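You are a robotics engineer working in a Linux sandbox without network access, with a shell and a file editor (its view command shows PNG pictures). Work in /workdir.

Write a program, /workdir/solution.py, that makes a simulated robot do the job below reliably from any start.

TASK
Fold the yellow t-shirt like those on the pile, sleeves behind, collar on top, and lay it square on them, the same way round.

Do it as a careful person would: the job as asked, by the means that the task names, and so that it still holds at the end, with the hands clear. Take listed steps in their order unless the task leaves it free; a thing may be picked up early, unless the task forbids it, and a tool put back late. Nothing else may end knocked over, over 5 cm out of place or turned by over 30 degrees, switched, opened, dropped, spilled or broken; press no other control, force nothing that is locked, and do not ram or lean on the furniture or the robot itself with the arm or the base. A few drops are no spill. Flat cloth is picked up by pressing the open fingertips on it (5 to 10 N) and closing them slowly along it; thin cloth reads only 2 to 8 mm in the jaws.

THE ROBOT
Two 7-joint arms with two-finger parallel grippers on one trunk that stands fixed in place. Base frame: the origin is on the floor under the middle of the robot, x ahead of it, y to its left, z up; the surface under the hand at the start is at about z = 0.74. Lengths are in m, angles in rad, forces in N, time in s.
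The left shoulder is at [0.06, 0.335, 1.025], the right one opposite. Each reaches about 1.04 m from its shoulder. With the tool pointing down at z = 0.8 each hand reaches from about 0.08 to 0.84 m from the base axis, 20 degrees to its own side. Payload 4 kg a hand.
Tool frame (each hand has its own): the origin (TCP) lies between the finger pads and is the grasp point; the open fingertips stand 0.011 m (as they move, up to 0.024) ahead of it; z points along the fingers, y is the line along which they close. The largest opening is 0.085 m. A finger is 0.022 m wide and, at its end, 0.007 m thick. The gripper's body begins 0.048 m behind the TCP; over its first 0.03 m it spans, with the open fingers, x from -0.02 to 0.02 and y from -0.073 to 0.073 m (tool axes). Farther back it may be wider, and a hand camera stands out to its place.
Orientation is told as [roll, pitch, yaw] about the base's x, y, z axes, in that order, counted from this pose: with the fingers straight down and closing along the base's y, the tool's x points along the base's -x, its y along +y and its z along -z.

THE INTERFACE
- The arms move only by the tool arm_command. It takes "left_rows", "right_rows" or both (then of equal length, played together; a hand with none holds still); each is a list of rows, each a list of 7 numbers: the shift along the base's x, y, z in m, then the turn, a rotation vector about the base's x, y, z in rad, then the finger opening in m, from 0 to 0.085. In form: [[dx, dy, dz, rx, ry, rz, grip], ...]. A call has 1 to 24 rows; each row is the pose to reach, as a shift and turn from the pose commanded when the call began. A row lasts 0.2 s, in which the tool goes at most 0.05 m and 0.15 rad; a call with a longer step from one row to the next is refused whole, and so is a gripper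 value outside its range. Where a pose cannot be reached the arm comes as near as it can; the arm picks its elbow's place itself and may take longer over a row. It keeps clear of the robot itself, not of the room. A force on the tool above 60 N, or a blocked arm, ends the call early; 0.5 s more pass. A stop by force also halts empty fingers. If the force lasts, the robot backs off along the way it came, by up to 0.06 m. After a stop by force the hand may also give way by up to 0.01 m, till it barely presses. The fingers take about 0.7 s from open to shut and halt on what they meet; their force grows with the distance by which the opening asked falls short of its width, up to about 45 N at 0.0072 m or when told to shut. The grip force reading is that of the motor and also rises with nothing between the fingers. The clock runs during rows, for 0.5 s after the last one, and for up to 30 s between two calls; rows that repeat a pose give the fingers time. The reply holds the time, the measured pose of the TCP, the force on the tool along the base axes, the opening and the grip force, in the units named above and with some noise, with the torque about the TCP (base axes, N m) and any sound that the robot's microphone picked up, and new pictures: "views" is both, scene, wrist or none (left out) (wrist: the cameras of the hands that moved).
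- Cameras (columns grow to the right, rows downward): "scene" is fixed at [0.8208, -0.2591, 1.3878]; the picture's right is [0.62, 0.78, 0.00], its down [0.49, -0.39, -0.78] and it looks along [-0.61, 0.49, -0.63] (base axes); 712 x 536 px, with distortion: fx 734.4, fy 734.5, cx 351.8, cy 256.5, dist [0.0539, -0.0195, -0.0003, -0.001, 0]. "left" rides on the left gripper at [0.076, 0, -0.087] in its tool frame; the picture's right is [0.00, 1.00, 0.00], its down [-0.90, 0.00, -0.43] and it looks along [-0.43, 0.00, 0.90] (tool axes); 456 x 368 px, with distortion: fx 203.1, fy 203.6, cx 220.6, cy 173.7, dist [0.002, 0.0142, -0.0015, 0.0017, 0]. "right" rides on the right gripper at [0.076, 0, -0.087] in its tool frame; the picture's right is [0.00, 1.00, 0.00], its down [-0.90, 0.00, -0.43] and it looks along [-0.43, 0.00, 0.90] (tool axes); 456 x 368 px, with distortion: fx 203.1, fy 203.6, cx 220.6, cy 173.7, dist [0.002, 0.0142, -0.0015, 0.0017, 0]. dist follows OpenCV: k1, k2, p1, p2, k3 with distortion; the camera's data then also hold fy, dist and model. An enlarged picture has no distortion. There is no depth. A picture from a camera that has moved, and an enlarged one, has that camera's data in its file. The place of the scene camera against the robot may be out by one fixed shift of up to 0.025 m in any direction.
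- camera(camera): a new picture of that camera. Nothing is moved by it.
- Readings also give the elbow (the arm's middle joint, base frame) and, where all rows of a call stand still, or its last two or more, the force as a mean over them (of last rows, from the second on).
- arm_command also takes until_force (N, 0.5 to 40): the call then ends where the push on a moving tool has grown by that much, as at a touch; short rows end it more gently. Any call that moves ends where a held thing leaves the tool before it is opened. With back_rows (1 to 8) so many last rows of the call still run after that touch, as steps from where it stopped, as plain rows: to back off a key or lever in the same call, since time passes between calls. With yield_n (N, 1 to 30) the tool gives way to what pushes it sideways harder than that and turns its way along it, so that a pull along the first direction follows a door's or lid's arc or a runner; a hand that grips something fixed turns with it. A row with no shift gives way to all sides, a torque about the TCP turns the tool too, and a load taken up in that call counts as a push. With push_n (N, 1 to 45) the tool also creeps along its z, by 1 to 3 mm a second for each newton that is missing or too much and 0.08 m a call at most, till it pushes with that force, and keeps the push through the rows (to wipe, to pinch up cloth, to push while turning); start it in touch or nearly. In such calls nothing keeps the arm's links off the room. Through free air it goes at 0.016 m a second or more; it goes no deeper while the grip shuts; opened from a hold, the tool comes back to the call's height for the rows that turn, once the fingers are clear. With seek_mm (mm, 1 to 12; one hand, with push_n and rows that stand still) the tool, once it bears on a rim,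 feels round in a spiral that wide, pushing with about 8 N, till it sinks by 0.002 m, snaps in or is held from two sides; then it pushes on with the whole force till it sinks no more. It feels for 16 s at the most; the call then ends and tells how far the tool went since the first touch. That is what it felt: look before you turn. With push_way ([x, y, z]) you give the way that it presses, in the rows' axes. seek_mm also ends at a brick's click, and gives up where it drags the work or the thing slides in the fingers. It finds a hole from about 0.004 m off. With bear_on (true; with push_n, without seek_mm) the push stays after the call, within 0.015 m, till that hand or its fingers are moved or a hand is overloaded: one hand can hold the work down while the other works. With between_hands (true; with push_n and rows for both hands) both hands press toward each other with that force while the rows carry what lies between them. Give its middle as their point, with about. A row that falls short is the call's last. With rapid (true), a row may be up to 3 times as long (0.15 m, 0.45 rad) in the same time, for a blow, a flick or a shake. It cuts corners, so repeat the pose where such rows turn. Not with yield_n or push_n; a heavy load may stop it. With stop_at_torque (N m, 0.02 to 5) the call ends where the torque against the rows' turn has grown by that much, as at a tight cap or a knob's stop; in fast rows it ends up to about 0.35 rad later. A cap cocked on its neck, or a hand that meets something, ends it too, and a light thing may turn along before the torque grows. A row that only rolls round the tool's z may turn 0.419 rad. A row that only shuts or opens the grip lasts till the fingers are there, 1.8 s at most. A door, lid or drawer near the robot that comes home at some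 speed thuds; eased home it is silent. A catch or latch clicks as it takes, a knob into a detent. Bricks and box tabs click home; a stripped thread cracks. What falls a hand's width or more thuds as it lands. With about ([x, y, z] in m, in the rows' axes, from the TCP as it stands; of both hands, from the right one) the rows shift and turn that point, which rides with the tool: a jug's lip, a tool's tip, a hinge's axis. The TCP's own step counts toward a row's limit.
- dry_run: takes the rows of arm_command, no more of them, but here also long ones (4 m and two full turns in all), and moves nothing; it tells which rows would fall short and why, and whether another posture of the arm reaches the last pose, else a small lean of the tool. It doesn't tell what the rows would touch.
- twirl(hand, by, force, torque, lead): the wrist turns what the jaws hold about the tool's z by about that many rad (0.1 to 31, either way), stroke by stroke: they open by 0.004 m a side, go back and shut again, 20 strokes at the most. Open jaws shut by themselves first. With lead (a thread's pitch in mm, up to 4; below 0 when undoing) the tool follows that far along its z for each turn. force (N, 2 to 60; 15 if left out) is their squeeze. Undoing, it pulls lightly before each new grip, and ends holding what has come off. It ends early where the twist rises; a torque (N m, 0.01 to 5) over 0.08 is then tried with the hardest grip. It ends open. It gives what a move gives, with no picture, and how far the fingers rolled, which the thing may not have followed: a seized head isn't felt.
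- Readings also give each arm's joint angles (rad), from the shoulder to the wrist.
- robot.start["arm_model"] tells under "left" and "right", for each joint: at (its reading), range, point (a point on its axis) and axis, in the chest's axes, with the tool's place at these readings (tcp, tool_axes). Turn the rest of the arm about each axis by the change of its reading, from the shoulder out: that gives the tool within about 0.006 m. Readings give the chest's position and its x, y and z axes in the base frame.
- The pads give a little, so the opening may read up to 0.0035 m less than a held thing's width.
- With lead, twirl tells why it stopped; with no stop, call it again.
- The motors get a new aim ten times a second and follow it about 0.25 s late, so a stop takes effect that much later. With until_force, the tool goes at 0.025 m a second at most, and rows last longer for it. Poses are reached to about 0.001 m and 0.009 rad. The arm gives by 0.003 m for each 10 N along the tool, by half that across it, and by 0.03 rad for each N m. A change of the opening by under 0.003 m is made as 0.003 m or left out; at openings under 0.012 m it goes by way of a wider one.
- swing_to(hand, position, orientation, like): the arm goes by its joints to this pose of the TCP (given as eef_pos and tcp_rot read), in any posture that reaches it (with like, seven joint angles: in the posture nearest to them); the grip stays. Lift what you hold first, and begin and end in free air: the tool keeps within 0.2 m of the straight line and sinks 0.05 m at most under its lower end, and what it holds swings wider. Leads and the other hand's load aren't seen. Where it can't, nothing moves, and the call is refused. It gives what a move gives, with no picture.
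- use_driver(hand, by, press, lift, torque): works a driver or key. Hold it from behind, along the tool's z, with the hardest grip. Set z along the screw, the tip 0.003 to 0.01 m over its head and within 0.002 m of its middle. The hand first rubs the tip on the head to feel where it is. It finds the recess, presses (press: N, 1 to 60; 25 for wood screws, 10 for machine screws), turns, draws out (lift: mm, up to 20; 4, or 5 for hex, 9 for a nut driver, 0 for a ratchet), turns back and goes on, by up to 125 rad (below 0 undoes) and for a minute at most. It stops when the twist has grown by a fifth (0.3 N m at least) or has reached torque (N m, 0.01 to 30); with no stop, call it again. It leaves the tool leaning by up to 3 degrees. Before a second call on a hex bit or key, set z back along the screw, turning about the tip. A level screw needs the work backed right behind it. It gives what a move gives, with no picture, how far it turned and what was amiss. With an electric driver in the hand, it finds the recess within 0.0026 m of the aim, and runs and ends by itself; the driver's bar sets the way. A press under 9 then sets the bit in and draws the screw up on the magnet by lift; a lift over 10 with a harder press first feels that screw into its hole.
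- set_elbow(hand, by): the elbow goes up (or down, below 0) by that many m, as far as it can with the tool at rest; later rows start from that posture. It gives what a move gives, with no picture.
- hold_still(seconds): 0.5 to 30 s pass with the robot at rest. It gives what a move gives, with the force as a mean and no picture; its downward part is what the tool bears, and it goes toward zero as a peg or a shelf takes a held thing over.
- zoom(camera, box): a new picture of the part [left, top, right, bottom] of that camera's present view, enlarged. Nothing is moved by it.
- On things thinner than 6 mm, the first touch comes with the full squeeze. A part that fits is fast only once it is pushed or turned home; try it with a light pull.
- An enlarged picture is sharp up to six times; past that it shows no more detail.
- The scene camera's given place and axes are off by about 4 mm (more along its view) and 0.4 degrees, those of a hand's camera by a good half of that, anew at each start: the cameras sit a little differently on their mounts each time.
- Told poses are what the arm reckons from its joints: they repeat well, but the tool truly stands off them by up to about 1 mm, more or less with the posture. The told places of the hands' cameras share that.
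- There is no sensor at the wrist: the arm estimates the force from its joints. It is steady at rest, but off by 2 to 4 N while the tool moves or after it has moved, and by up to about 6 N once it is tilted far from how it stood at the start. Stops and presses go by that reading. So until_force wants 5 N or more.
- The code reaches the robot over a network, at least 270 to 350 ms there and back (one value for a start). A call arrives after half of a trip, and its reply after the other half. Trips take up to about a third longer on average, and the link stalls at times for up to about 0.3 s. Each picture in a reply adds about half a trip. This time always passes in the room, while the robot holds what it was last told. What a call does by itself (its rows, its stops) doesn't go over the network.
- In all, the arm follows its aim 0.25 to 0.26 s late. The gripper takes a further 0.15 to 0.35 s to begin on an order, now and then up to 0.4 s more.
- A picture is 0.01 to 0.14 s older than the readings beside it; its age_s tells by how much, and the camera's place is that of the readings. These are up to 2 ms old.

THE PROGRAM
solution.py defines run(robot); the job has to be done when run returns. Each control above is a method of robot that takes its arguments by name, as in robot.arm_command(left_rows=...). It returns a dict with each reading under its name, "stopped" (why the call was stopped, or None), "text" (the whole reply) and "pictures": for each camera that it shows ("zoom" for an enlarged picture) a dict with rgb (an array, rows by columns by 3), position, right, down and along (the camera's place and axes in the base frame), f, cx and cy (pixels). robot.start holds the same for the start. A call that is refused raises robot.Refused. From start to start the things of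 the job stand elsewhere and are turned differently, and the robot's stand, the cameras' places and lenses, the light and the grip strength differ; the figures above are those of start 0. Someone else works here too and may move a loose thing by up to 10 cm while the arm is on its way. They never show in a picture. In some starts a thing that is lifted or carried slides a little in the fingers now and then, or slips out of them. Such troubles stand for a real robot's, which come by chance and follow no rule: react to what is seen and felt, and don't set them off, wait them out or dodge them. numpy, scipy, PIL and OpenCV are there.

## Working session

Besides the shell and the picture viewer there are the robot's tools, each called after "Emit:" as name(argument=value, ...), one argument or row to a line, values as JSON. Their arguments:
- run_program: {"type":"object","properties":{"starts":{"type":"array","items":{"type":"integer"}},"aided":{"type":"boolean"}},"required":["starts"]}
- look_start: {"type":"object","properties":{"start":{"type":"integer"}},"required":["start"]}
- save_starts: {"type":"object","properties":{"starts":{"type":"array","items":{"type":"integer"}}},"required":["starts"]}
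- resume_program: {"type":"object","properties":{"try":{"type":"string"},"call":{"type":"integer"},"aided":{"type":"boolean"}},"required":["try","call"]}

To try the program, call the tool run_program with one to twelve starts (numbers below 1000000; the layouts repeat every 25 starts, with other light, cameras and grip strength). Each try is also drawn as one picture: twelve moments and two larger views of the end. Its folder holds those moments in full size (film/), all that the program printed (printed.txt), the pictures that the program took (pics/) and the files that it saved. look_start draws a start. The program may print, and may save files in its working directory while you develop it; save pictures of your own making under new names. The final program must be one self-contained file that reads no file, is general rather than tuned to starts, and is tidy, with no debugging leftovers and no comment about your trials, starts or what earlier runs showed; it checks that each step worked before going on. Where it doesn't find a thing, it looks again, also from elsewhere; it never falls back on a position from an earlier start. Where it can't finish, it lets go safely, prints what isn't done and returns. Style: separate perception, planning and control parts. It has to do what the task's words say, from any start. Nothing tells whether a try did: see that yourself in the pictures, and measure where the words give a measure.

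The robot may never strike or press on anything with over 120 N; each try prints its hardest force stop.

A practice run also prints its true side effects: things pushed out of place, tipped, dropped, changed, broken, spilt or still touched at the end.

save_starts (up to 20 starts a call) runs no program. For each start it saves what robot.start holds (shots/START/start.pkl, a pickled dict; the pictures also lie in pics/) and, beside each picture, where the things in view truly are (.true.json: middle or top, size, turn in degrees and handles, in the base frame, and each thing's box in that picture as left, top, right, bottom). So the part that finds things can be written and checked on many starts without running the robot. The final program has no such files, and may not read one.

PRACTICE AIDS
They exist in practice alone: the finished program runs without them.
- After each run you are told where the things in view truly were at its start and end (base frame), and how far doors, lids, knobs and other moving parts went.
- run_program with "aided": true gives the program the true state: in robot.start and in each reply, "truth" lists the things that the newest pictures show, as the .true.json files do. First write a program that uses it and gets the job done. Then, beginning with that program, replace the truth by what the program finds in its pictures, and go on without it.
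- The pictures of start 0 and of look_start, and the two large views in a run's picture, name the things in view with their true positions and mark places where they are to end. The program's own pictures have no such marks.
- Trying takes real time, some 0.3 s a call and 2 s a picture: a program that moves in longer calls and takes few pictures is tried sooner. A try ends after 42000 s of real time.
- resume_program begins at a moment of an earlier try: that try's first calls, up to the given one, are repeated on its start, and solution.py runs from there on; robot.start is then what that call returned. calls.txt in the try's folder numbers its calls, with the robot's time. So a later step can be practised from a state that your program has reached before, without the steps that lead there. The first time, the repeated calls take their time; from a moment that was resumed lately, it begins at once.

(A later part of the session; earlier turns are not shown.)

View /workdir/tmp/a.png

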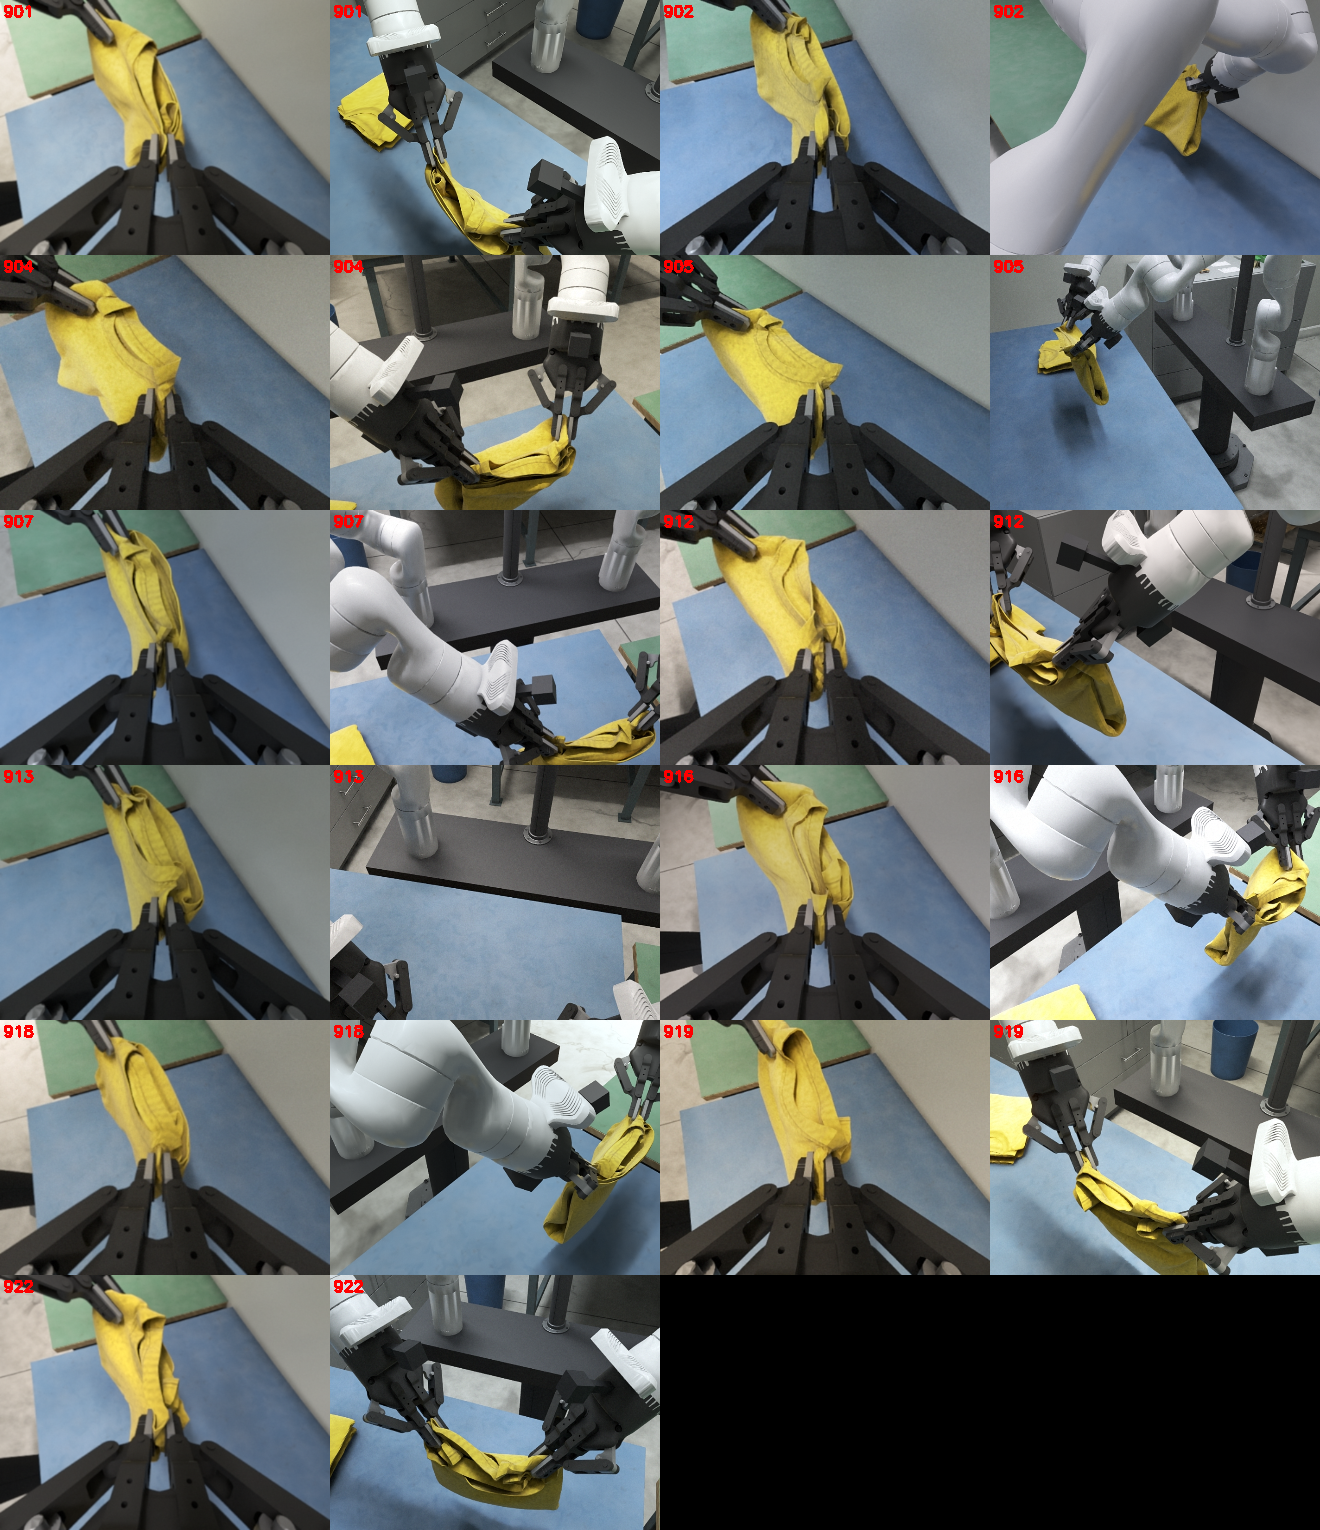

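```bash
cd /workdir && wc -l src/*.py dev/*.py && cat mk.sh && cat src/a_base.py src/b_see.py
```

```text
    69 src/a_base.py
   252 src/b_see.py
   345 src/c_plan.py
   199 src/d_arms.py
   450 src/e_job.py
    52 dev/a1.py
    60 dev/base.py
    15 dev/cam.py
   169 dev/core.py
    42 dev/dry.py
    49 dev/dry2.py
    24 dev/dry3.py
    12 dev/dry4.py
    31 dev/dry5.py
    35 dev/dry6.py
    11 dev/e1.py
    46 dev/e2.py
   116 dev/e3.py
    60 dev/e4.py
   216 dev/e5.py
    90 dev/e6.py
   240 dev/e7.py
   253 dev/e8.py
     1 dev/ids.py
   202 dev/job.py
    14 dev/lab.py
    22 dev/reach.py
    48 dev/rec.py
    25 dev/var.py
    27 dev/x1.py
  3175 total
cd /workdir; f=""; for n in "$@"; do f="$f dev/$n.py"; done; cat src/a_base.py src/b_see.py src/c_plan.py src/d_arms.py src/e_job.py $f > solution.py
"""Fold a crumpled t-shirt and lay it on the pile of folded ones."""
from collections import namedtuple
from contextlib import suppress
from itertools import product

import cv2
import numpy as np
from scipy.spatial.transform import Rotation

HANDS = ('left', 'right')
SIDE = {'left': 1, 'right': -1}
OTHER = {'left': 'right', 'right': 'left'}
SHOULDER = {hand: np.array([0.06, 0.335 * SIDE[hand], 1.025]) for hand in HANDS}
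TABLE_Z, TABLE_DEPTH = 0.74, 0.70
SHIRT_LENGTH, HEM_WIDTH, COLLAR_WIDTH = 0.485, 0.345, 0.11
TIME_LIMIT = 800
def note(*a): pass


# ======================================================================== geometry

def unit(v):
    v = np.asarray(v, float)
    return v / max(np.linalg.norm(v), 1e-9)


def distance(a, b):
    return float(np.linalg.norm(np.asarray(a, float) - b))


def at(xy, z):
    return np.array([xy[0], xy[1], z], float)


def across(v):
    """The vector a quarter turn to the left of v."""
    return np.array([-v[1], v[0]])


def corners(frame, length, width):
    return np.array([frame.point(a * length / 2, b * width / 2) for a, b in ((1, 1), (-1, 1), (-1, -1), (1, -1))])


def heading(v):
    return float(np.degrees(np.arctan2(v[1], v[0])))


def direction(degrees):
    return np.array([np.cos(np.radians(degrees)), np.sin(np.radians(degrees))])


def wrap(degrees):
    return (degrees + 180) % 360 - 180


class Frame:
    """A frame on the table: u runs along the axis, v to its left."""

    def __init__(self, origin, axis):
        self.origin, self.axis = np.asarray(origin, float), unit(axis)
        self.left = across(self.axis)
        self.heading = heading(self.axis)

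    def point(self, u, v):
        return self.origin + u * self.axis + v * self.left

    def local(self, points):
        return (np.asarray(points) - self.origin) @ np.array([self.axis, self.left]).T


# ======================================================================== perception

CELL = 0.002
CORNER = np.array([1.20, 0.90])
SHAPE = (550, 1050)
GRID = CORNER - np.moveaxis(np.indices(SHAPE), 0, -1) * CELL

Table = namedtuple('Table', 'front left')
Box = namedtuple('Box', 'frame length width fill')
Edge = namedtuple('Edge', 'left right inward flaw')
Shirt = namedtuple('Shirt', 'frame length width outline')
Collar = namedtuple('Collar', 'clarity point')


def project(picture, points):
    """Pixel columns and rows of base-frame points, and whether the gripper may hide them."""
    d = np.asarray(points, float) - picture['position']
    depth = np.maximum(d @ picture['along'], 1e-3)
    x, y = d @ picture['right'] / depth, d @ picture['down'] / depth
    hidden = y > 0.10 + 0.5 * np.maximum(abs(x) - 0.6, 0)
    if 'dist' in picture:
        k1, k2, p1, p2, k3 = picture['dist']
        r2 = np.minimum(x * x + y * y, 3.0)
        g = 1 + r2 * (k1 + r2 * (k2 + r2 * k3))
        x, y = (x * g + 2 * p1 * x * y + p2 * (r2 + 2 * x * x),
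                y * g + p1 * (r2 + 2 * y * y) + 2 * p2 * x * y)
    return picture['cx'] + picture['f'] * x, picture['cy'] + picture.get('fy', picture['f']) * y, hidden


def top_view(picture, z, grid=GRID):
    """A hand camera's picture laid onto the plane at height z, and where it surely shows that plane."""
    u, v, hidden = project(picture, np.dstack([grid, np.full(grid.shape[:2], z)]))
    rgb = cv2.remap(picture['rgb'], u.astype('f4'), v.astype('f4'), cv2.INTER_LINEAR).astype('f4')
    rows, columns = picture['rgb'].shape[:2]
    inside = (u > 1) & (u < columns - 2) & (v > 1) & (v < rows - 2)
    return rgb * inside[..., None], inside & ~hidden


def is_yellow(rgb):
    return np.minimum(rgb[..., 0], rgb[..., 1]) - rgb[..., 2] > np.minimum(0.25 * (rgb.max(-1) + 25), 42)


def is_blue(rgb):
    return rgb[..., 2] > 1.25 * rgb[..., 0] + 10


def cloth_mask(pictures, z):
    """The cells at height z that are yellow in every picture that shows them."""
    yes, no = np.zeros(SHAPE, bool), np.zeros(SHAPE, bool)
    for picture in pictures:
        rgb, seen = top_view(picture, z)
        yellow = is_yellow(rgb)
        yes |= yellow
        no |= seen & ~yellow
    return cv2.morphologyEx((yes & ~no).astype('u1'), cv2.MORPH_OPEN, np.ones((3, 3)))


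def area(outline):
    return cv2.contourArea(outline.astype('f4'))


def centre(outline):
    m = cv2.moments(outline.astype('f4'))
    return np.array([m['m10'], m['m01']]) / m['m00']


def outlines(mask, least=0.012):
    """The outlines of the larger patches, as points on the table in anticlockwise order."""
    found = [CORNER - c[:, 0, ::-1] * CELL for c in cv2.findContours(mask, cv2.RETR_EXTERNAL, cv2.CHAIN_APPROX_NONE)[0]]
    found = [c for c in found if area(c) > least]
    return [c if cv2.contourArea(c.astype('f4'), True) > 0 else c[::-1] for c in found]


def cut_off(outline, pictures, z):
    """The points of an outline that lie at the rim of what some pictures show."""
    points = np.column_stack([outline, np.full(len(outline), z)])
    shown = np.zeros(len(outline), bool)
    for picture in pictures:
        pixels = np.array(project(picture, points)[:2]).T
        shown |= ((pixels > 4) & (pixels < np.array(picture['rgb'].shape[1::-1]) - 5)).all(1)
    return outline[~shown]


def find_table(pictures):
    """The front and left edges of the bluish top that surrounds the cloth."""
    top = np.zeros(SHAPE, 'u1')
    for picture in pictures:
        rgb, seen = top_view(picture, TABLE_Z)
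        rgb = cv2.blur(rgb, (5, 5)) + 1
        cloth = is_yellow(rgb)
        gap = cv2.distanceTransform((~cloth).astype('u1'), cv2.DIST_L2, 3) * CELL
        around = seen & (gap > 0.02) & (gap < 0.05)
        if not around.any():
            continue
        blueness = np.log(rgb[..., 2] ** 2 / (rgb[..., 0] * rgb[..., 1]))
        top |= cloth | (blueness > np.median(blueness[around]) - 0.3) & (rgb[..., 2] > 0.55 * np.median(rgb[around][:, 2]))
    found = outlines(cv2.morphologyEx(top, cv2.MORPH_OPEN, np.ones((15, 15))), 0.3)
    if not found:
        return None
    x, y = max(found, key=area).T
    return Table(float(np.percentile(x, 10)), float(np.percentile(y, 95)))


def fit_box(outline, axis):
    """The rectangle that most of an outline follows, with its u axis the one nearest to axis."""
    best = None
    for angle in heading(axis) + np.arange(-45, 45, 1.0):
        local = Frame((0, 0), direction(angle)).local(outline)
        low, high = np.percentile(local, [9, 91], axis=0)
        gaps = np.minimum(abs(local - low), abs(local - high)).min(1)
        cost = np.minimum(gaps, 0.012).mean()
        if best is None or cost < best[0]:
            best = cost, angle, low, high
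    _, angle, low, high = best
    frame = Frame(Frame((0, 0), direction(angle)).point(*(low + high) / 2), direction(angle))
    length, width = high - low
    return Box(frame, length, width, area(outline) / np.prod(np.ptp(frame.local(outline), axis=0)))


def long_axis(outline):
    m = cv2.moments(outline.astype('f4'))
    return direction(np.degrees(np.arctan2(2 * m['mu11'], m['mu20'] - m['mu02'])) / 2)


def tip(outline, way, inset):
    """A point just inside the outline where it reaches farthest in a direction."""
    reach = outline @ way
    near = outline[reach > reach.max() - 0.005]
    side = np.median(near @ across(way))
    return way * (reach.max() - inset) + across(way) * side


def find_hem(outline, expected):
    """The edge most like a hem: straight, as wide, with square corners, and rather toward an expected heading."""
    best = None
    count = len(outline)
    for angle in range(-180, 180, 4):
        out = direction(angle)
        first, last = (int(np.argmax(outline @ (out + side * 0.6 * across(out)))) for side in (-1, 1))
        right, left = outline[first], outline[last]
        width = distance(left, right)
        if not 0.22 < width < 0.41:
            continue
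        frame = Frame((left + right) / 2, -across(left - right))
        local = frame.local(outline)
        along = local[np.arange(first, first + (last - first) % count + 1) % count]
        sides = [local[(start + step * np.arange(15, 45)) % count] for start, step in ((first, -1), (last, 1))]
        flaw = (2 * abs(along[:, 0]).mean() + np.mean([abs(abs(side[:, 1]) - width / 2).mean() for side in sides])
                + 0.25 * max(abs(width - HEM_WIDTH) - 0.02, 0) + 0.006 * (abs(wrap(angle - expected)) > 48))
        if flaw < (best.flaw if best else 0.05):
            best = Edge(left, right, -frame.axis, flaw)
    return best


def measure_shirt(outline, axis):
    """A shirt that lies out lengthwise; its frame runs from between the collar's tips to the middle of the hem."""
    frame = Frame(centre(outline), axis)
    for _ in range(2):
        u, v = frame.local(outline).T
        first = np.argmin(u)
        second = np.argmin(u + (abs(abs(v - v[first]) - COLLAR_WIDTH) > 0.03))
        neck = (outline[first] + outline[second]) / 2
        end = np.median(u[u > u.max() - 0.03])
        sides = v[abs(u - end + 0.05) < 0.03]
        hem = frame.point(end, (sides.max() + sides.min()) / 2)
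        frame = Frame(neck, hem - neck)
    return Shirt(frame, distance(hem, neck), np.ptp(sides), outline)


def recentred(shirt, half):
    """With its left side folded, a shirt's middle line meets the hem half the folded width from that side."""
    if not 2 * half + 0.035 < shirt.width < HEM_WIDTH - 0.035:
        return shirt
    hem = shirt.frame.point(shirt.length, shirt.width / 2 - half)
    return shirt._replace(frame=Frame(shirt.frame.origin, hem - shirt.frame.origin))


def flanks(shirt, side):
    """How far one side stands off the middle line, at even steps from the shoulder to the hem."""
    u, v = shirt.frame.local(shirt.outline).T
    return np.array([(side * v)[abs(u - at_u) < 0.02].max(initial=0) for at_u in np.linspace(0.07, shirt.length - 0.03, 10)])


def lies_flat(shirt):
    """Whether a shirt shows its full length and width, with both sleeves out."""
    sides = np.array([flanks(shirt, side) for side in (1, -1)])
    return (abs(shirt.length - SHIRT_LENGTH) < 0.03 and abs(sides[:, 5:] - HEM_WIDTH / 2).max() < 0.022
            and sides[:, :4].max(1).min() > HEM_WIDTH / 2 + 0.018 and area(shirt.outline) > 0.9 * SHIRT_LENGTH * HEM_WIDTH)


def overhang(outline, box):
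    """How far an outline sticks out of a box."""
    return float((abs(box.frame.local(outline)) - (box.length / 2, box.width / 2)).max())


def far_edge(box):
    return Frame(box.frame.point(box.length / 2, 0), box.frame.axis)


def fault_of(outline, box, collar, model):
    """What keeps a folded shirt from being like a model; None if nothing does."""
    note('packet', *box[1:], overhang(outline, box), collar.clarity, box.frame.local(collar.point))
    if max(abs(box.length - model.length), abs(box.width - model.width)) > 0.035:
        return 'it is not of the size of the pile'
    if box.fill < 0.8 or overhang(outline, box) > 0.025:
        return 'it is not square'
    if collar.clarity < 0.9 or abs(box.frame.local(collar.point)[1]) > 0.04:
        return 'its collar does not show in the middle'
    return None


def has_moved(picture, outline, point):
    """Whether a close picture shows table inside an outline, or cloth well outside it, around a point."""
    grid = np.asarray(point) + (np.moveaxis(np.indices((35, 35)), 0, -1) - 17) * 0.004
    rgb, seen = top_view(picture, TABLE_Z + 0.01, grid)
    contour = outline.astype('f4')
    depth = np.reshape([cv2.pointPolygonTest(contour, xy, True) for xy in grid.reshape(-1, 2).tolist()], seen.shape)
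    wrong = seen & ((depth > 0.012) & is_blue(rgb) | (depth < -0.025) & is_yellow(rgb))
    note('moved', int(wrong.sum()), int(seen.sum()))
    return wrong.sum() > 12


def find_collar(picture, z, edge):
    """How clearly the deep neckline of a shirt's front shows at an edge whose frame points outward, and its lowest point."""
    grid = edge.origin + (np.moveaxis(np.indices((150, 260)), 0, -1) - 130) * 0.001 @ np.array([edge.axis, edge.left])
    rgb, _ = top_view(picture, z, grid)
    cloth = cv2.erode(is_yellow(rgb).astype('u1'), np.ones((11, 11))) > 0
    best = Collar(0.0, edge.origin)
    if cloth.mean() < 0.3:
        return best
    shade = np.log(rgb[..., 0] + rgb[..., 1] + 1)
    seams = cv2.GaussianBlur(shade, (0, 0), 4.0) - cv2.GaussianBlur(shade, (0, 0), 1.2)
    seams = np.clip(seams / (np.percentile(abs(seams[cloth]), 60) + 1e-6), -3, 3) * cloth
    s = np.linspace(-1, 1, 60)
    for half, power, skew in product((40, 45, 50, 55), (1.8, 2.2, 2.6), (-8, -4, 0, 4, 8)):
        curve = np.rint([25 + 40 * abs(s) ** power, 75 + half * s + skew * s * s]).astype(int).T
        pieces = np.array([seams[row:row + 60, column:column + 111] for row, column in curve]).reshape(6, 10, 60, 111).mean(1)
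        clarity = np.sort(pieces, axis=0)[:4].mean(0)
        row, column = np.unravel_index(np.argmax(clarity), clarity.shape)
        if clarity[row, column] > best.clarity:
            best = Collar(float(clarity[row, column]), grid[25 + row, 75 + column])
    return best


def zoom_box(picture, points):
    """The part of a picture, in its own proportions, that shows some points."""
    pixels = np.array(project(picture, points)[:2]).T
    size = np.array(picture['rgb'].shape[1::-1])
    half = size * np.clip((np.ptp(pixels, axis=0) / size).max(), 0.2, 1.0) / 2
    middle = np.clip((pixels.min(0) + pixels.max(0)) / 2, half, size - half)
    return [int(x) for x in (*middle - half, *middle + half)]
```

```bash
cd /workdir && cat src/c_plan.py
```

```text
# ======================================================================== planning
# A pose is [x, y, z, turn, lean x, lean y, opening], with angles in degrees. The fingers point down,
# leaning by so much toward x and y. The camera is on the side of the heading turn, and the fingers
# close across that heading.

UPPER_ARM, FOREARM, HAND = 0.421, 0.314, 0.31
FINGERTIP = 0.02
REACH = 0.975

Site = namedtuple('Site', 'y near hem')
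Plan = namedtuple('Plan', 'grips path release')


def swing_rotation(lean):
    return Rotation.from_rotvec(at(-across(lean), 0), degrees=True)


def tool_axes(pose):
    return (swing_rotation(pose[4:6]) * Rotation.from_euler('z', pose[3], degrees=True)).as_matrix() @ np.diag([1.0, -1.0, -1.0])


def pointing(lean):
    angle = np.radians(np.linalg.norm(lean))
    return at(unit(lean) * np.sin(angle), -np.cos(angle))


def fingertips(pose):
    return pose[:3] + FINGERTIP * pointing(pose[4:6])


def tilt_of(pose):
    """How far the fingers lean toward the camera's side."""
    return float(pose[4:6] @ direction(pose[3]))


def bearing(hand, point):
    return heading(np.asarray(point[:2]) - SHOULDER[hand][:2])


def unwrapped(hand, point, turn, most=180):
    towards = bearing(hand, point)
    return towards + np.clip(wrap(turn - towards), -most, most)


def strain(hand, tips, lean):
    """Above 0 where the arm would be too stretched, too folded or its wrist too bent."""
    z = pointing(lean)
    wrist = tips - (HAND + FINGERTIP) * z - SHOULDER[hand]
    d = np.linalg.norm(wrist)
    if not 0.27 < d < 0.70:
        return max(d - 0.70, 0.27 - d) * 10
    a = (UPPER_ARM ** 2 - FOREARM ** 2 + d * d) / (2 * d)
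    elbow = wrist / d * a + unit([0, 0, 1] - wrist * wrist[2] / d ** 2) * np.sqrt(UPPER_ARM ** 2 - a * a)
    return max(np.degrees(np.arccos(np.clip(unit(wrist - elbow) @ z, -1, 1))) / 108 - 1, 0)


def reaching(hand, tips, turn, wished, opening):
    """The pose that has the fingertips at a point; the hand leans on from the lean wished as far as its reach needs."""
    out = direction(bearing(hand, tips))
    leans = (wished + extra * out for extra in sorted(range(-40, 91, 2), key=abs))
    lean = min((lean for lean in leans if np.linalg.norm(lean) < 90), key=lambda lean: strain(hand, tips, lean))
    return np.array([*tips - FINGERTIP * pointing(lean), unwrapped(hand, tips, turn, 135), *lean, opening])


def holding(hand, xy, z, turn, tilt=0, opening=0.0):
    return reaching(hand, at(xy, z), turn, tilt * direction(turn), opening)


def moved(hand, pose, shift, opening=None):
    return reaching(hand, fingertips(pose) + shift, pose[3], pose[4:6], pose[6] if opening is None else opening)


def level_angles(hand, points, turn, tilt, stiffness=1):
    """The turn and tilt nearest to those wished in which both fingertips reach some points at one height."""
    turn, towards = unwrapped(hand, points[0], turn, 130), bearing(hand, points[0])

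    def cost(angles):
        lean = angles[1] * direction(angles[0])
        return 1000 * sum(strain(hand, tips, lean) for tips in points) + stiffness * abs(angles[0] - turn) + abs(angles[1] - tilt)
    return min(((t, k) for t in np.linspace(turn, towards, 13) for k in tilt + np.arange(-60, 61, 3) if -21 <= k <= 58), key=cost)


def pinching(hand, xy, z, turn, tilt=0, opening=0.04):
    """The pose in which the open fingertips press on cloth that lies on a surface at height z."""
    turn, tilt = level_angles(hand, [at(xy, z)], turn, tilt)
    ahead = 0.024 - 0.93 * (0.0572 - np.sqrt(0.0572 ** 2 - (max(opening, 0.01) / 2 - 0.005) ** 2))
    sin, cos = np.sin(np.radians(tilt)), np.cos(np.radians(tilt))
    back = ahead * sin - 0.011 * cos * np.clip(tilt / 15, -1, 1)
    return np.array([*np.asarray(xy) - direction(turn) * back, z + 0.001 + ahead * cos + 0.011 * abs(sin),
                     turn, *tilt * direction(turn), opening])


def viewing(hand, xy, z=1.22, tilt=12, turn=0):
    return holding(hand, xy, z, turn, tilt, 0.085)


def shifted(pose, shift, opening=None):
    return np.array([*pose[:3] + shift, *pose[3:6], pose[6] if opening is None else opening])


def raised(hand, pose, rise):
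    return moved(hand, pose, [0, 0, rise])


def abreast(middle, half, z, tilt=0):
    """Poses for both hands, side by side about a point."""
    points = {hand: np.add(middle, [0, SIDE[hand] * half]) for hand in HANDS}
    return {hand: holding(hand, xy, z, 0.6 * bearing(hand, xy), tilt) for hand, xy in points.items()}


def work_site(table, pile):
    """Where the shirt is folded: its middle line between the pile and the table's end, and its near and far limits."""
    y = np.clip(0, max(pile.origin[1] + 0.39, table.left - 0.5), table.left - 0.28)
    return Site(y, max(table.front, 0.235) + 0.07, np.clip(0.83, table.front + 0.505, table.front + TABLE_DEPTH - 0.06))


def end_grip(hand, outline, way):
    """The pinch on the end of a heap that reaches farthest in a direction."""
    return pinching(hand, tip(outline, way, 0.005), TABLE_Z, heading(way), -12, 0.045)


def end_ways(outline, slant):
    """The directions in which the hands look for two opposite ends of a heap, at a slant to its length."""
    way = direction(heading(long_axis(outline)) + slant)
    return {hand: way * (side if way[1] > 0 else -side) for hand, side in SIDE.items()}


def outer_grip(outline):
    """The hand and the pinch for the point in reach that sticks out of a heap most."""
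    middle = centre(outline)
    options = [(hand, point) for point in outline[::10] for hand in HANDS]
    hand, point = max(options, key=lambda o: distance(o[1], middle) - 0.05 * abs(bearing(*o)) / 90
                      - 3 * max(distance(at(o[1], TABLE_Z), SHOULDER[o[0]]) - 0.85, 0))
    return hand, pinching(hand, point + 0.005 * unit(middle - point), TABLE_Z, heading(point - middle), -12, 0.045)


def hem_grips(hem):
    """The pinches just inside the two corners of a hem."""
    line = unit(hem.left - hem.right)
    spots = [hem.left + 0.015 * (hem.inward - line), hem.right + 0.015 * (hem.inward + line)]
    facing = np.sign(line[1])
    return {hand: pinching(hand, xy, TABLE_Z, heading(-facing * hem.inward)) for hand, xy in zip(HANDS, spots[::int(facing) or 1])}


def side_grips(shirt, same, bite):
    """The hand of one side takes the hem's corner there, and the other hand the end of the sleeve; gives points and pinches."""
    frame, side, other = shirt.frame, SIDE[same], OTHER[same]
    u, v = frame.local(shirt.outline).T
    corner = shirt.outline[np.argmax(u + side * v)] - 0.014 * frame.axis - 0.008 * side * frame.left
    sleeve = tip(shirt.outline[u < 0.24], side * frame.left, 0.010)
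    return {same: (corner, pinching(same, corner, TABLE_Z, bearing(same, corner), 0, bite)),
            other: (sleeve, pinching(other, sleeve, TABLE_Z, bearing(other, sleeve), 39, bite))}


def plan_side_fold(shirt, same, half):
    """Fold what stands out on one side over a line half the folded width from the middle."""
    frame, side = shirt.frame, SIDE[same]
    grips, spots = {}, {}
    for hand, (xy, grip) in side_grips(shirt, same, 0.022).items():
        u, v = frame.local(xy)
        line = half + (0.003 if hand == same else V['line'])
        if side * v > line + 0.02:
            gathered = grip[6] / 4 * abs(direction(grip[3]) @ frame.axis)
            grips[hand], spots[hand] = grip, frame.point(u, side * (2 * line + gathered) - v)
    path = []
    for share, rise in ((0.08, 0.45), (0.28, 0.9), (0.5, 1.0), (0.72, 0.85), (0.92, 0.3), (1.0, 0.0)):
        path.append({'step': 0.04})
        for hand, grip in grips.items():
            start, end = fingertips(grip), at(spots[hand], TABLE_Z + 0.022)
            tips = start + share * (end - start)
            path[-1][hand] = holding(hand, tips[:2], tips[2] + rise * max(distance(start, end) / 4, 0.02), grip[3], tilt_of(grip))
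    return Plan(grips, path, spots)


def plan_turning_over(shirt, site):
    """Lift a flat shirt by its left side and lay it down toward the right, like a page."""
    grips = {hand: grip for hand, (_, grip) in side_grips(shirt, 'left', 0.045).items()}

    def both(y, z):
        return {hand: holding(hand, [fingertips(grip)[0], site.y + y], z, grip[3], tilt_of(grip)) for hand, grip in grips.items()}
    return Plan(grips, [both(0.16, 0.85), both(0.12, 1.17), both(0.17, 1.15), both(-0.17, 0.80), both(-0.2, 0.765)], None)


def plan_half_fold(strip):
    """Take the shoulders, with the fingers closing along the strip, and carry them over to the hem."""
    frame = strip.frame
    u, v = frame.local(strip.outline).T
    shoulders = {}
    for hand, side in SIDE.items():
        off = side * min(V['off'], flanks(strip, side)[0] - 0.013)
        shoulders[hand] = u[abs(v - off) < 0.004].min() + V['bite'] / 2 - 0.007, off
    grips = {hand: pinching(hand, frame.point(*shoulders[hand]), TABLE_Z, frame.heading + 90 * SIDE[hand], 0, V['bite']) for hand in HANDS}
    start = np.mean([shoulder[0] for shoulder in shoulders.values()])
    end = strip.length - start - 0.002 - V['short']
    stations = ((start + 0.02, 0.045), (start + 0.09, 0.12), (start + 0.17, 0.165), (end - 0.143, 0.155), (end - 0.048, 0.065), (end, V['sweep'][0]))
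    path = [{hand: holding(hand, frame.point(along, shoulders[hand][1] - 0.003 * SIDE[hand]), TABLE_Z + rise, grip[3], tilt_of(grip))
             for hand, grip in grips.items()} for along, rise in stations]
    path[-1] = {hand: raised(hand, pose, 0.022 * np.sin(np.radians(abs(pose[4:6] @ frame.axis)))) for hand, pose in path[-1].items()}
    return Plan(grips, path, None)


def corner_grip(hand, outline, frame, turn, tilt):
    """The pinch that gathers all layers at a far corner of the folded shirt, with one finger on the very edge; gives point and pinch."""
    side, bite = SIDE[hand], V['carry']
    u, v = frame.local(outline).T
    far = u[abs(side * v - 0.08) < 0.008].max(initial=0)
    flank = (side * v)[abs(u - far + 0.035) < 0.012].max(initial=0)
    spot = frame.point(far - bite / 2, side * (min(flank, 0.11) - 0.026))
    turn, tilt = level_angles(hand, [at(spot, TABLE_Z)], frame.heading + turn, tilt)
    closing = Frame(spot, side * across(direction(turn)))
    ahead, aside = closing.local(outline).T
    spot = closing.point(ahead[abs(aside) < 0.008].max(initial=0) - 0.003 - bite / 2, 0)
    return spot, pinching(hand, spot, TABLE_Z, turn, tilt, bite)


def plan_laying(outline, packet, pile, top):
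    """Lift the folded shirt by its far corners, set its fold on the pile's near edge, lay the rest down and stroke the corners out."""
    source, target = packet.frame, pile.frame
    wishes = {'left': (np.clip(bearing('left', target.point(0.095, 0.08)) - target.heading, -70, -35), 48), 'right': (70, 45)}
    places, grips = {}, {}
    for hand in HANDS:
        spot, grips[hand] = corner_grip(hand, outline, source, *wishes[hand])
        places[hand] = source.local(spot)
    start = np.mean([place[0] for place in places.values()])
    hang = start + packet.length / 2
    near = -pile.length / 2 - 0.008 - (V['carry'] - 0.05) / 2
    end = near + hang

    def point(frame, hand, along):
        return frame.point(along + places[hand][0] - start, places[hand][1] - SIDE[hand] * 0.006 - 0.004)
    z0, z1, opening, length, angle = V['release']
    strokes = {hand: [point(target, hand, end) + k * length * direction(target.heading + angle * SIDE[hand]) for k in (0, 1)] for hand in HANDS}
    before = {hand: (grip[3], tilt_of(grip)) for hand, grip in grips.items()}
    after = {hand: level_angles(hand, [at(xy, top + 0.01) for xy in strokes[hand]], turn - source.heading + target.heading, tilt, 3)
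             for hand, (turn, tilt) in before.items()}

    def lifting(along, z):
        return {hand: holding(hand, point(source, hand, along), z, *before[hand]) for hand in HANDS}

    def landing(along, z):
        return {'step': 0.035, **{hand: holding(hand, point(target, hand, along), top + z, *after[hand]) for hand in HANDS}}

    def stroking(k, z, opening, **more):
        return {**more, **{hand: pinching(hand, strokes[hand][k], top + z, *after[hand], opening) for hand in HANDS}}
    path = [lifting(start - 0.015, TABLE_Z + 0.05), lifting(start - 0.08, TABLE_Z + 0.15), lifting(start - 0.17, top + hang + 0.05),
            landing(near + 0.003, hang + 0.04), landing(near, hang + 0.005), landing(end - hang / 2, hang * 0.58), landing(end - 0.02, 0.045),
            stroking(0, z0, 0.0, rows=3)]
    release = [stroking(0, z0, 0.02, rows=2), stroking(0, z0, opening, rows=3), stroking(0, z1, opening, rows=2), stroking(1, z1, opening, step=0.015)]
    return Plan(grips, path, release + [{hand: raised(hand, release[-1][hand], 0.11) for hand in HANDS}])


def collar_grips(outline, frame, z):
    """Shallow pinches that take only the top layer of a folded shirt, beside its collar."""
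    u, v = frame.local(outline).T
    angles = {'left': (-60, 45), 'right': (frame.heading - 80, -12)}
    return {hand: pinching(hand, frame.point(u[abs(side * v - 0.062) < 0.008].max(initial=0) - 0.032, side * 0.062), z, *angles[hand], 0.032)
            for hand, side in SIDE.items()}


def plan_unfolding(outline, frame, z, site):
    """Lift a folded shirt by its collar until it hangs over the site, and trail it down on its front toward the robot."""
    grips = collar_grips(outline, frame, z)
    half = distance(*(fingertips(grip) for grip in grips.values())) / 2

    def both(middle, z):
        return {hand: holding(hand, np.add(middle, [0, SIDE[hand] * half]), z, *angles) for hand, angles in (('left', (-60, 45)), ('right', (-80, -12)))}
    far = np.array([site.near + 0.40, site.y])
    peel = [{hand: moved(hand, grip, at(-back * frame.axis, rise), 0.0) for hand, grip in grips.items()} for back, rise in ((0.015, 0.05), (0.12, 0.2))]
    lift = peel + [both((frame.point(-0.08, 0) + far) / 2, 1.16), both(far, 1.29)]
    return Plan(grips, lift, [both(far, 1.2), both([site.near + 0.02, site.y], 0.78), both([site.near - 0.02, site.y], 0.765)])


def patting(hands, xy, z):
    """The hand and the pose that lay the fingers flattest over a point."""
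    for tilt, turn, hand in product((75, 69, 63, 57, 51, 45, 36, 27), (0, -25, 25, -50, 50), hands):
        way = direction(bearing(hand, xy) + turn)
        tips = at(xy + 0.035 * way, z + 0.011)
        wrist = tips - (HAND + FINGERTIP) * pointing(tilt * way)
        if distance(wrist + [0, 0, 0.08], SHOULDER[hand]) > 0.32 and not any(strain(hand, tips + [0, 0, rise], tilt * way) for rise in (0, 0.08)):
            return hand, np.array([*tips - FINGERTIP * pointing(tilt * way), heading(way), *tilt * way, 0.04])
    return None, None


def push_poses(contact, normal, shift):
    """Waypoints in which the right hand's open fingers, side by side and leaning clear, push a side of the pile; or None."""
    ahead = abs(wrap(heading(normal) - bearing('right', contact + shift / 2))) < 90
    turn = unwrapped('right', contact, heading(normal if ahead else -normal))
    tilts = sorted(range(6, 49, 3), key=lambda tilt: abs(tilt - 21)) if ahead else range(-6, 37, 3)
    start, end = contact - 0.045 * normal, contact + shift - 0.011 * normal
    ways = []
    for xy, rise, step in ((start, 0.05, 0.047), (start, 0.006, 0.025), (contact - 0.02 * normal, 0.006, 0.047),
                           (end, 0.006, 0.02), (end - 0.03 * normal, 0.01, 0.047)):
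        tilt = next((tilt for tilt in tilts if not strain('right', at(xy, TABLE_Z + 0.015), tilt * direction(turn))), None)
        if tilt is None:
            return None
        lean = tilt * direction(turn)
        tips = at(xy, TABLE_Z + rise + 0.011 * abs(np.sin(np.radians(tilt))))
        ways.append({'right': np.array([*tips - 0.011 * pointing(lean), turn, *lean, 0.085]), 'step': step})
    return ways


def next_push(pile, target):
    """The waypoints of the next push that brings the pile toward a target, and the pile after it; or None."""
    frame = pile.frame
    error = target - frame.origin
    sides = [(sign * normal, size / 2 + 0.005) for normal, size in ((frame.axis, pile.length), (frame.left, pile.width)) for sign in (1, -1)]
    for normal, half in sorted(sides, key=lambda side: -side[0] @ error):
        way = direction(heading(normal) + np.clip(wrap(heading(error) - heading(normal)), -20, 20))
        shift = way * min(error @ way, error @ normal / (way @ normal))
        ways = error @ normal > 0.01 and push_poses(frame.origin - way * half / (way @ normal), normal, shift)
        if ways:
            return ways, pile._replace(frame=Frame(frame.origin + shift, frame.axis))
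    return None


def can_push(pile, target, table, keep_off):
    """Whether two pushes slide the pile there, on the table and clear of some points."""
    for _ in range(2):
        push = distance(pile.frame.origin, target) > 0.015 and next_push(pile, target)
        if push:
            pile = push[1]
            if (corners(pile.frame, pile.length, pile.width)[:, 0].min() < table.front - 0.01
                    or abs(pile.frame.local(keep_off)).max(1).min() < 0.15):
                return False
    return distance(pile.frame.origin, target) <= 0.015


def in_reach(frame, slack=0.0):
    """Whether the left hand reaches all along the left side of a pile, and passes in front of the right arm there."""
    stretch = max(distance(at(frame.point(u, 0.08), z), SHOULDER['left']) for u, z in ((0.095, 0.79), (-0.11, 1.0)))
    nearest = 0.25 + 0.0065 * frame.heading + 0.6 * max(-0.5 - frame.origin[1], 0)
    return stretch < REACH + slack and frame.origin[0] > nearest - slack and abs(frame.heading) < 55


def place_in_reach(pile, table, keep_off):
    """The nearest place in reach of both hands to which the pile can be pushed, and from which it can be pushed back."""
    frame = pile.frame
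    shifts = np.mgrid[-0.3:0.151:0.01, 0:0.451:0.01].reshape(2, -1).T.round(3)
    for shift in sorted(shifts, key=lambda s: np.hypot(1.2 * s[0], s[1]) + 0.4 * min(abs(s @ frame.axis), abs(s @ frame.left))):
        place = pile._replace(frame=Frame(frame.origin + shift, frame.axis))
        if (in_reach(place.frame) and can_push(pile, place.frame.origin, table, keep_off)
                and can_push(place, frame.origin, table, [[0, 0]])):
            return place.frame.origin
    return None
```

```bash
cd /workdir && cat src/d_arms.py
```

```text
# ======================================================================== control

class Spoiled(Exception):
    """A step went wrong, and the shirt has to be spread out anew."""


class Stuck(Exception):
    """The job cannot be finished."""


class Arms:
    """Moves of the two arms, told as poses and waypoints."""

    TOLD = np.diag([-1.0, 1.0, -1.0])

    def __init__(self, robot):
        self.robot = robot
        self.state = robot.start
        self.opening = {hand: 0.085 for hand in HANDS}
        self.farthest = np.inf

    def axes(self, hand):
        return Rotation.from_euler('xyz', self.state[hand + '_tcp_rot']).as_matrix() @ self.TOLD

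    def pose(self, hand):
        position, axes = self.state[hand + '_eef_pos'], self.axes(hand)
        lean = unit(axes[:2, 2]) * np.degrees(np.arccos(np.clip(-axes[2, 2], -1, 1)))
        turn = heading(swing_rotation(lean).inv().apply(axes[:, 0]))
        return np.array([*position, unwrapped(hand, position, turn), *lean, self.opening[hand]])

    def shut(self):
        return [hand for hand in HANDS if self.opening[hand] < 0.005]

    def holds(self, hand):
        return self.state[hand + '_opening'] > 0.0012

    def push_up(self, hand):
        return self.state[hand + '_wrist_force'][2]

    def photo(self, hand):
        return self.robot.camera(camera=hand)['pictures'][hand]

    def close_up(self, hand, picture, points):
        return self.robot.zoom(camera=hand, box=zoom_box(picture, points))['pictures']['zoom']

    def swing(self, hand, pose):
        """Go to a pose by the joints, into a posture with the elbow up and the wrist unwound; by rows if that is refused."""
        angles = Rotation.from_matrix(tool_axes(pose) @ self.TOLD).as_euler('xyz')
        like = [-SIDE[hand] * float(np.radians(bearing(hand, pose))), 0.4, 0.0, 1.5, 0.0, 1.0, 0.0]
        try:
            self.state = self.robot.swing_to(hand=hand, position=pose[:3].tolist(), orientation=angles.tolist(), like=like)
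        except self.robot.Refused:
            note('refused')
            self.move({hand: pose})

    def unwind(self, hand):
        """Bring an empty hand's arm back into its plain posture if it has wound itself up."""
        joints = self.state[hand + '_joint angles']
        if abs(joints[2]) < 1.7 and abs(joints[4]) < 1.5:
            return
        note('unwind', hand, joints)
        here, other = self.pose(hand), self.pose(OTHER[hand])
        xy = [0.47, SIDE[hand] * max(min(SIDE[hand] * here[1], 0.45), SIDE[hand] * other[1] + 0.28)]
        self.move({hand: holding(hand, xy, 0.95, bearing(hand, xy), 30, here[6])})
        self.swing(hand, holding(hand, xy, 0.98, bearing(hand, xy), 15))

    def go(self, poses):
        """Take empty hands to poses in free air."""
        for hand in poses:
            self.unwind(hand)
        self.move(poses)

    def track(self, ways):
        """Poses row by row through waypoints, which name hands and may set 'rows' or 'step'; kept off the wall."""
        now = {hand: self.pose(hand) for hand in HANDS if any(hand in way for way in ways)}
        track = []
        for way in ways:
            goal = {hand: way.get(hand, pose) for hand, pose in now.items()}
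            goal = {hand: shifted(pose, [min(self.farthest - fingertips(pose)[0], 0), 0, 0]) for hand, pose in goal.items()}
            step, count = way.get('step', 0.047), way.get('rows', 1)
            for hand in now:
                turns = Rotation.from_matrix([tool_axes(pose) for pose in np.linspace(now[hand], goal[hand], 7)])
                count = max(count, distance(now[hand][:3], goal[hand][:3]) / step,
                            6 * (turns[1:] * turns[:-1].inv()).magnitude().max() / 0.14)
            count = int(np.ceil(count))
            track += [{hand: now[hand] + (goal[hand] - now[hand]) * k / count for hand in now} for k in range(1, count + 1)]
            now = goal
        return track

    def rows(self, hand, poses):
        origin, axes = self.pose(hand)[:3], self.axes(hand)
        return [[*(pose[:3] - origin).tolist(), *Rotation.from_matrix(tool_axes(pose) @ axes.T).as_rotvec().tolist(),
                 float(np.clip(pose[6], 0, 0.085))] for pose in poses]

    def move(self, *ways, **options):
        """Follow waypoints, going on past rows that fall short; False if the arms were stopped."""
        misses = 0
        while ways and misses < 6:
            track = self.track(ways)
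            part, hands = track[:24], list(track[0])
            rows = {hand + '_rows': self.rows(hand, [row[hand] for row in part]) for hand in hands}
            self.state = self.robot.arm_command(**rows, **options)
            gaps = [max(distance(self.pose(hand)[:3], row[hand][:3]) for hand in hands) for row in part]
            arrived = gaps[-1] < 0.015 and not self.state['stopped']
            last = len(part) - 1 if arrived else int(np.argmin(gaps))
            self.opening.update({hand: part[last][hand][6] for hand in hands})
            if self.state['stopped']:
                return False
            misses += not arrived
            ways = track[last + 1:] if arrived or len(track) == 1 else track[min(last + 1 + misses, len(track) - 1):]
        return True

    def carry(self, *ways, **options):
        """Follow waypoints with pinched cloth, and make sure that it is still held."""
        if not self.move(*ways, **options):
            raise Spoiled(f"the arms were stopped: {self.state['stopped']}")
        if not all(self.holds(hand) for hand in self.shut()):
            raise Spoiled('the cloth slipped out of the fingers')

    def deliver(self, *ways):
        """Carry cloth to where it is to be released, and make sure that the hands got there."""
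        self.carry(*ways)
        if any(distance(self.pose(hand)[:3], ways[-1][hand][:3]) > 0.04 for hand in self.shut()):
            raise Spoiled('the hands did not get to their place')

    def touch(self, hand, pose, clearance, force):
        """Lower a hand toward a pose until it bears on something, and lift it again; gives how far above the pose that was."""
        above = {hand: shifted(pose, [0, 0, clearance])}
        self.move({hand: raised(hand, pose, clearance + 0.05)}, above)
        before = self.push_up(hand)
        self.move({hand: pose}, until_force=force)
        height = self.pose(hand)[2] - pose[2] + max(self.push_up(hand) - before, 0) / 10000
        note('touch', height, self.push_up(hand) - before)
        self.move(above, {hand: raised(hand, pose, clearance + 0.05)})
        return height

    def press(self, grips, least):
        """Set the fingertips down at the grips and correct their height until each presses gently."""
        before = {hand: self.push_up(hand) for hand in grips}
        if not self.move({**{hand: shifted(pose, [0, 0, 0.02]) for hand, pose in grips.items()}, 'step': 0.035}, {**grips, 'rows': 2}):
            return False
        for _ in range(2):
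            forces = {hand: self.push_up(hand) - before[hand] for hand in grips}
            note('press', {h: round(f, 1) for h, f in forces.items()})
            if all(least < force < 16 for force in forces.values()):
                break
            self.move({hand: shifted(self.pose(hand), [0, 0, np.clip((force - 9) / 2500, -0.004, 0.004) - force / 3300])
                       for hand, force in forces.items()})
        return True

    def pinch(self, grips, middle, least=2.5):
        """Press the fingertips on the cloth and shut them; an empty hand tries again nearer to the cloth's middle."""
        for _ in range(3):
            if not self.press(grips, least):
                break
            self.move({hand: shifted(self.pose(hand), 0, 0.0) for hand in grips})
            grips = {hand: shifted(pose, at(0.008 * unit(middle - pose[:2]), 0)) for hand, pose in grips.items() if not self.holds(hand)}
            if not grips:
                return True
            note('empty', *grips)
            self.move({hand: shifted(self.pose(hand), [0, 0, 0.04]) for hand in grips},
                      {**{hand: shifted(pose, [0, 0, 0.04]) for hand, pose in grips.items()}, 'rows': 4})
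        return False

    def let_go(self, hands, onward=(0, 0), rise=0.03, spread=0.0):
        """Open the fingers, draw them on a little so that the cloth drops flat, and lift them."""
        poses = {hand: self.pose(hand) for hand in hands}
        drawn = {hand: moved(hand, pose, at(onward + SIDE[hand] * spread * across(onward), rise), 0.035) for hand, pose in poses.items()}
        self.move({hand: shifted(pose, [0, 0, 0.001], 0.035) for hand, pose in poses.items()},
                  {**{hand: shifted(pose, [0, 0, 0.003], 0.035) for hand, pose in poses.items()}, 'rows': 4},
                  {**drawn, 'step': 0.025 if rise < 0.02 else 0.047},
                  {hand: raised(hand, pose, 0.11 - rise) for hand, pose in drawn.items()})

    def smooth_open(self, spots, z, opening):
        """Set pinched cloth down on a surface at height z and open the fingers along it, which spreads the pinch."""
        now = {hand: self.pose(hand) for hand in spots}

        def low(z, opening, rows=1):
            return {**{hand: pinching(hand, xy, z, now[hand][3], tilt_of(now[hand]), opening) for hand, xy in spots.items()}, 'rows': rows}
        self.move(low(z, 0.0, 2))
        if not self.move(low(z, 0.02, 2), low(z, opening, 5), low(z, opening, 2), low(z + 0.05, opening),
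                         {hand: raised(hand, low(z, opening)[hand], 0.12) for hand in spots}):
            self.let_go(spots)

    def shake(self, width=0.06):
        """Shake what hangs from the hands to and fro."""
        poses = {hand: self.pose(hand) for hand in self.shut()}
        self.carry(*({**{hand: shifted(pose, [dx, 0, 0]) for hand, pose in poses.items()}, 'step': 0.14}
                     for dx in width * np.array([1, -1, 1, -1, 1, -1, 0, 0, 0])), rapid=True)

    def pull_taut(self, middle, z, most):
        """Draw the hands apart until the cloth between them is taut; gives the half distance at which it barely is."""
        self.move(abreast(middle, most, z, 15), until_force=5)
        left, right = (fingertips(self.pose(hand)) for hand in HANDS)
        tension = np.subtract(self.state['left_wrist_force'], self.state['right_wrist_force']) @ unit(right - left) / 2
        note('taut', distance(left, right) / 2, tension)
        return distance(left, right) / 2 - max(tension - 1.5, 0) / 600
```

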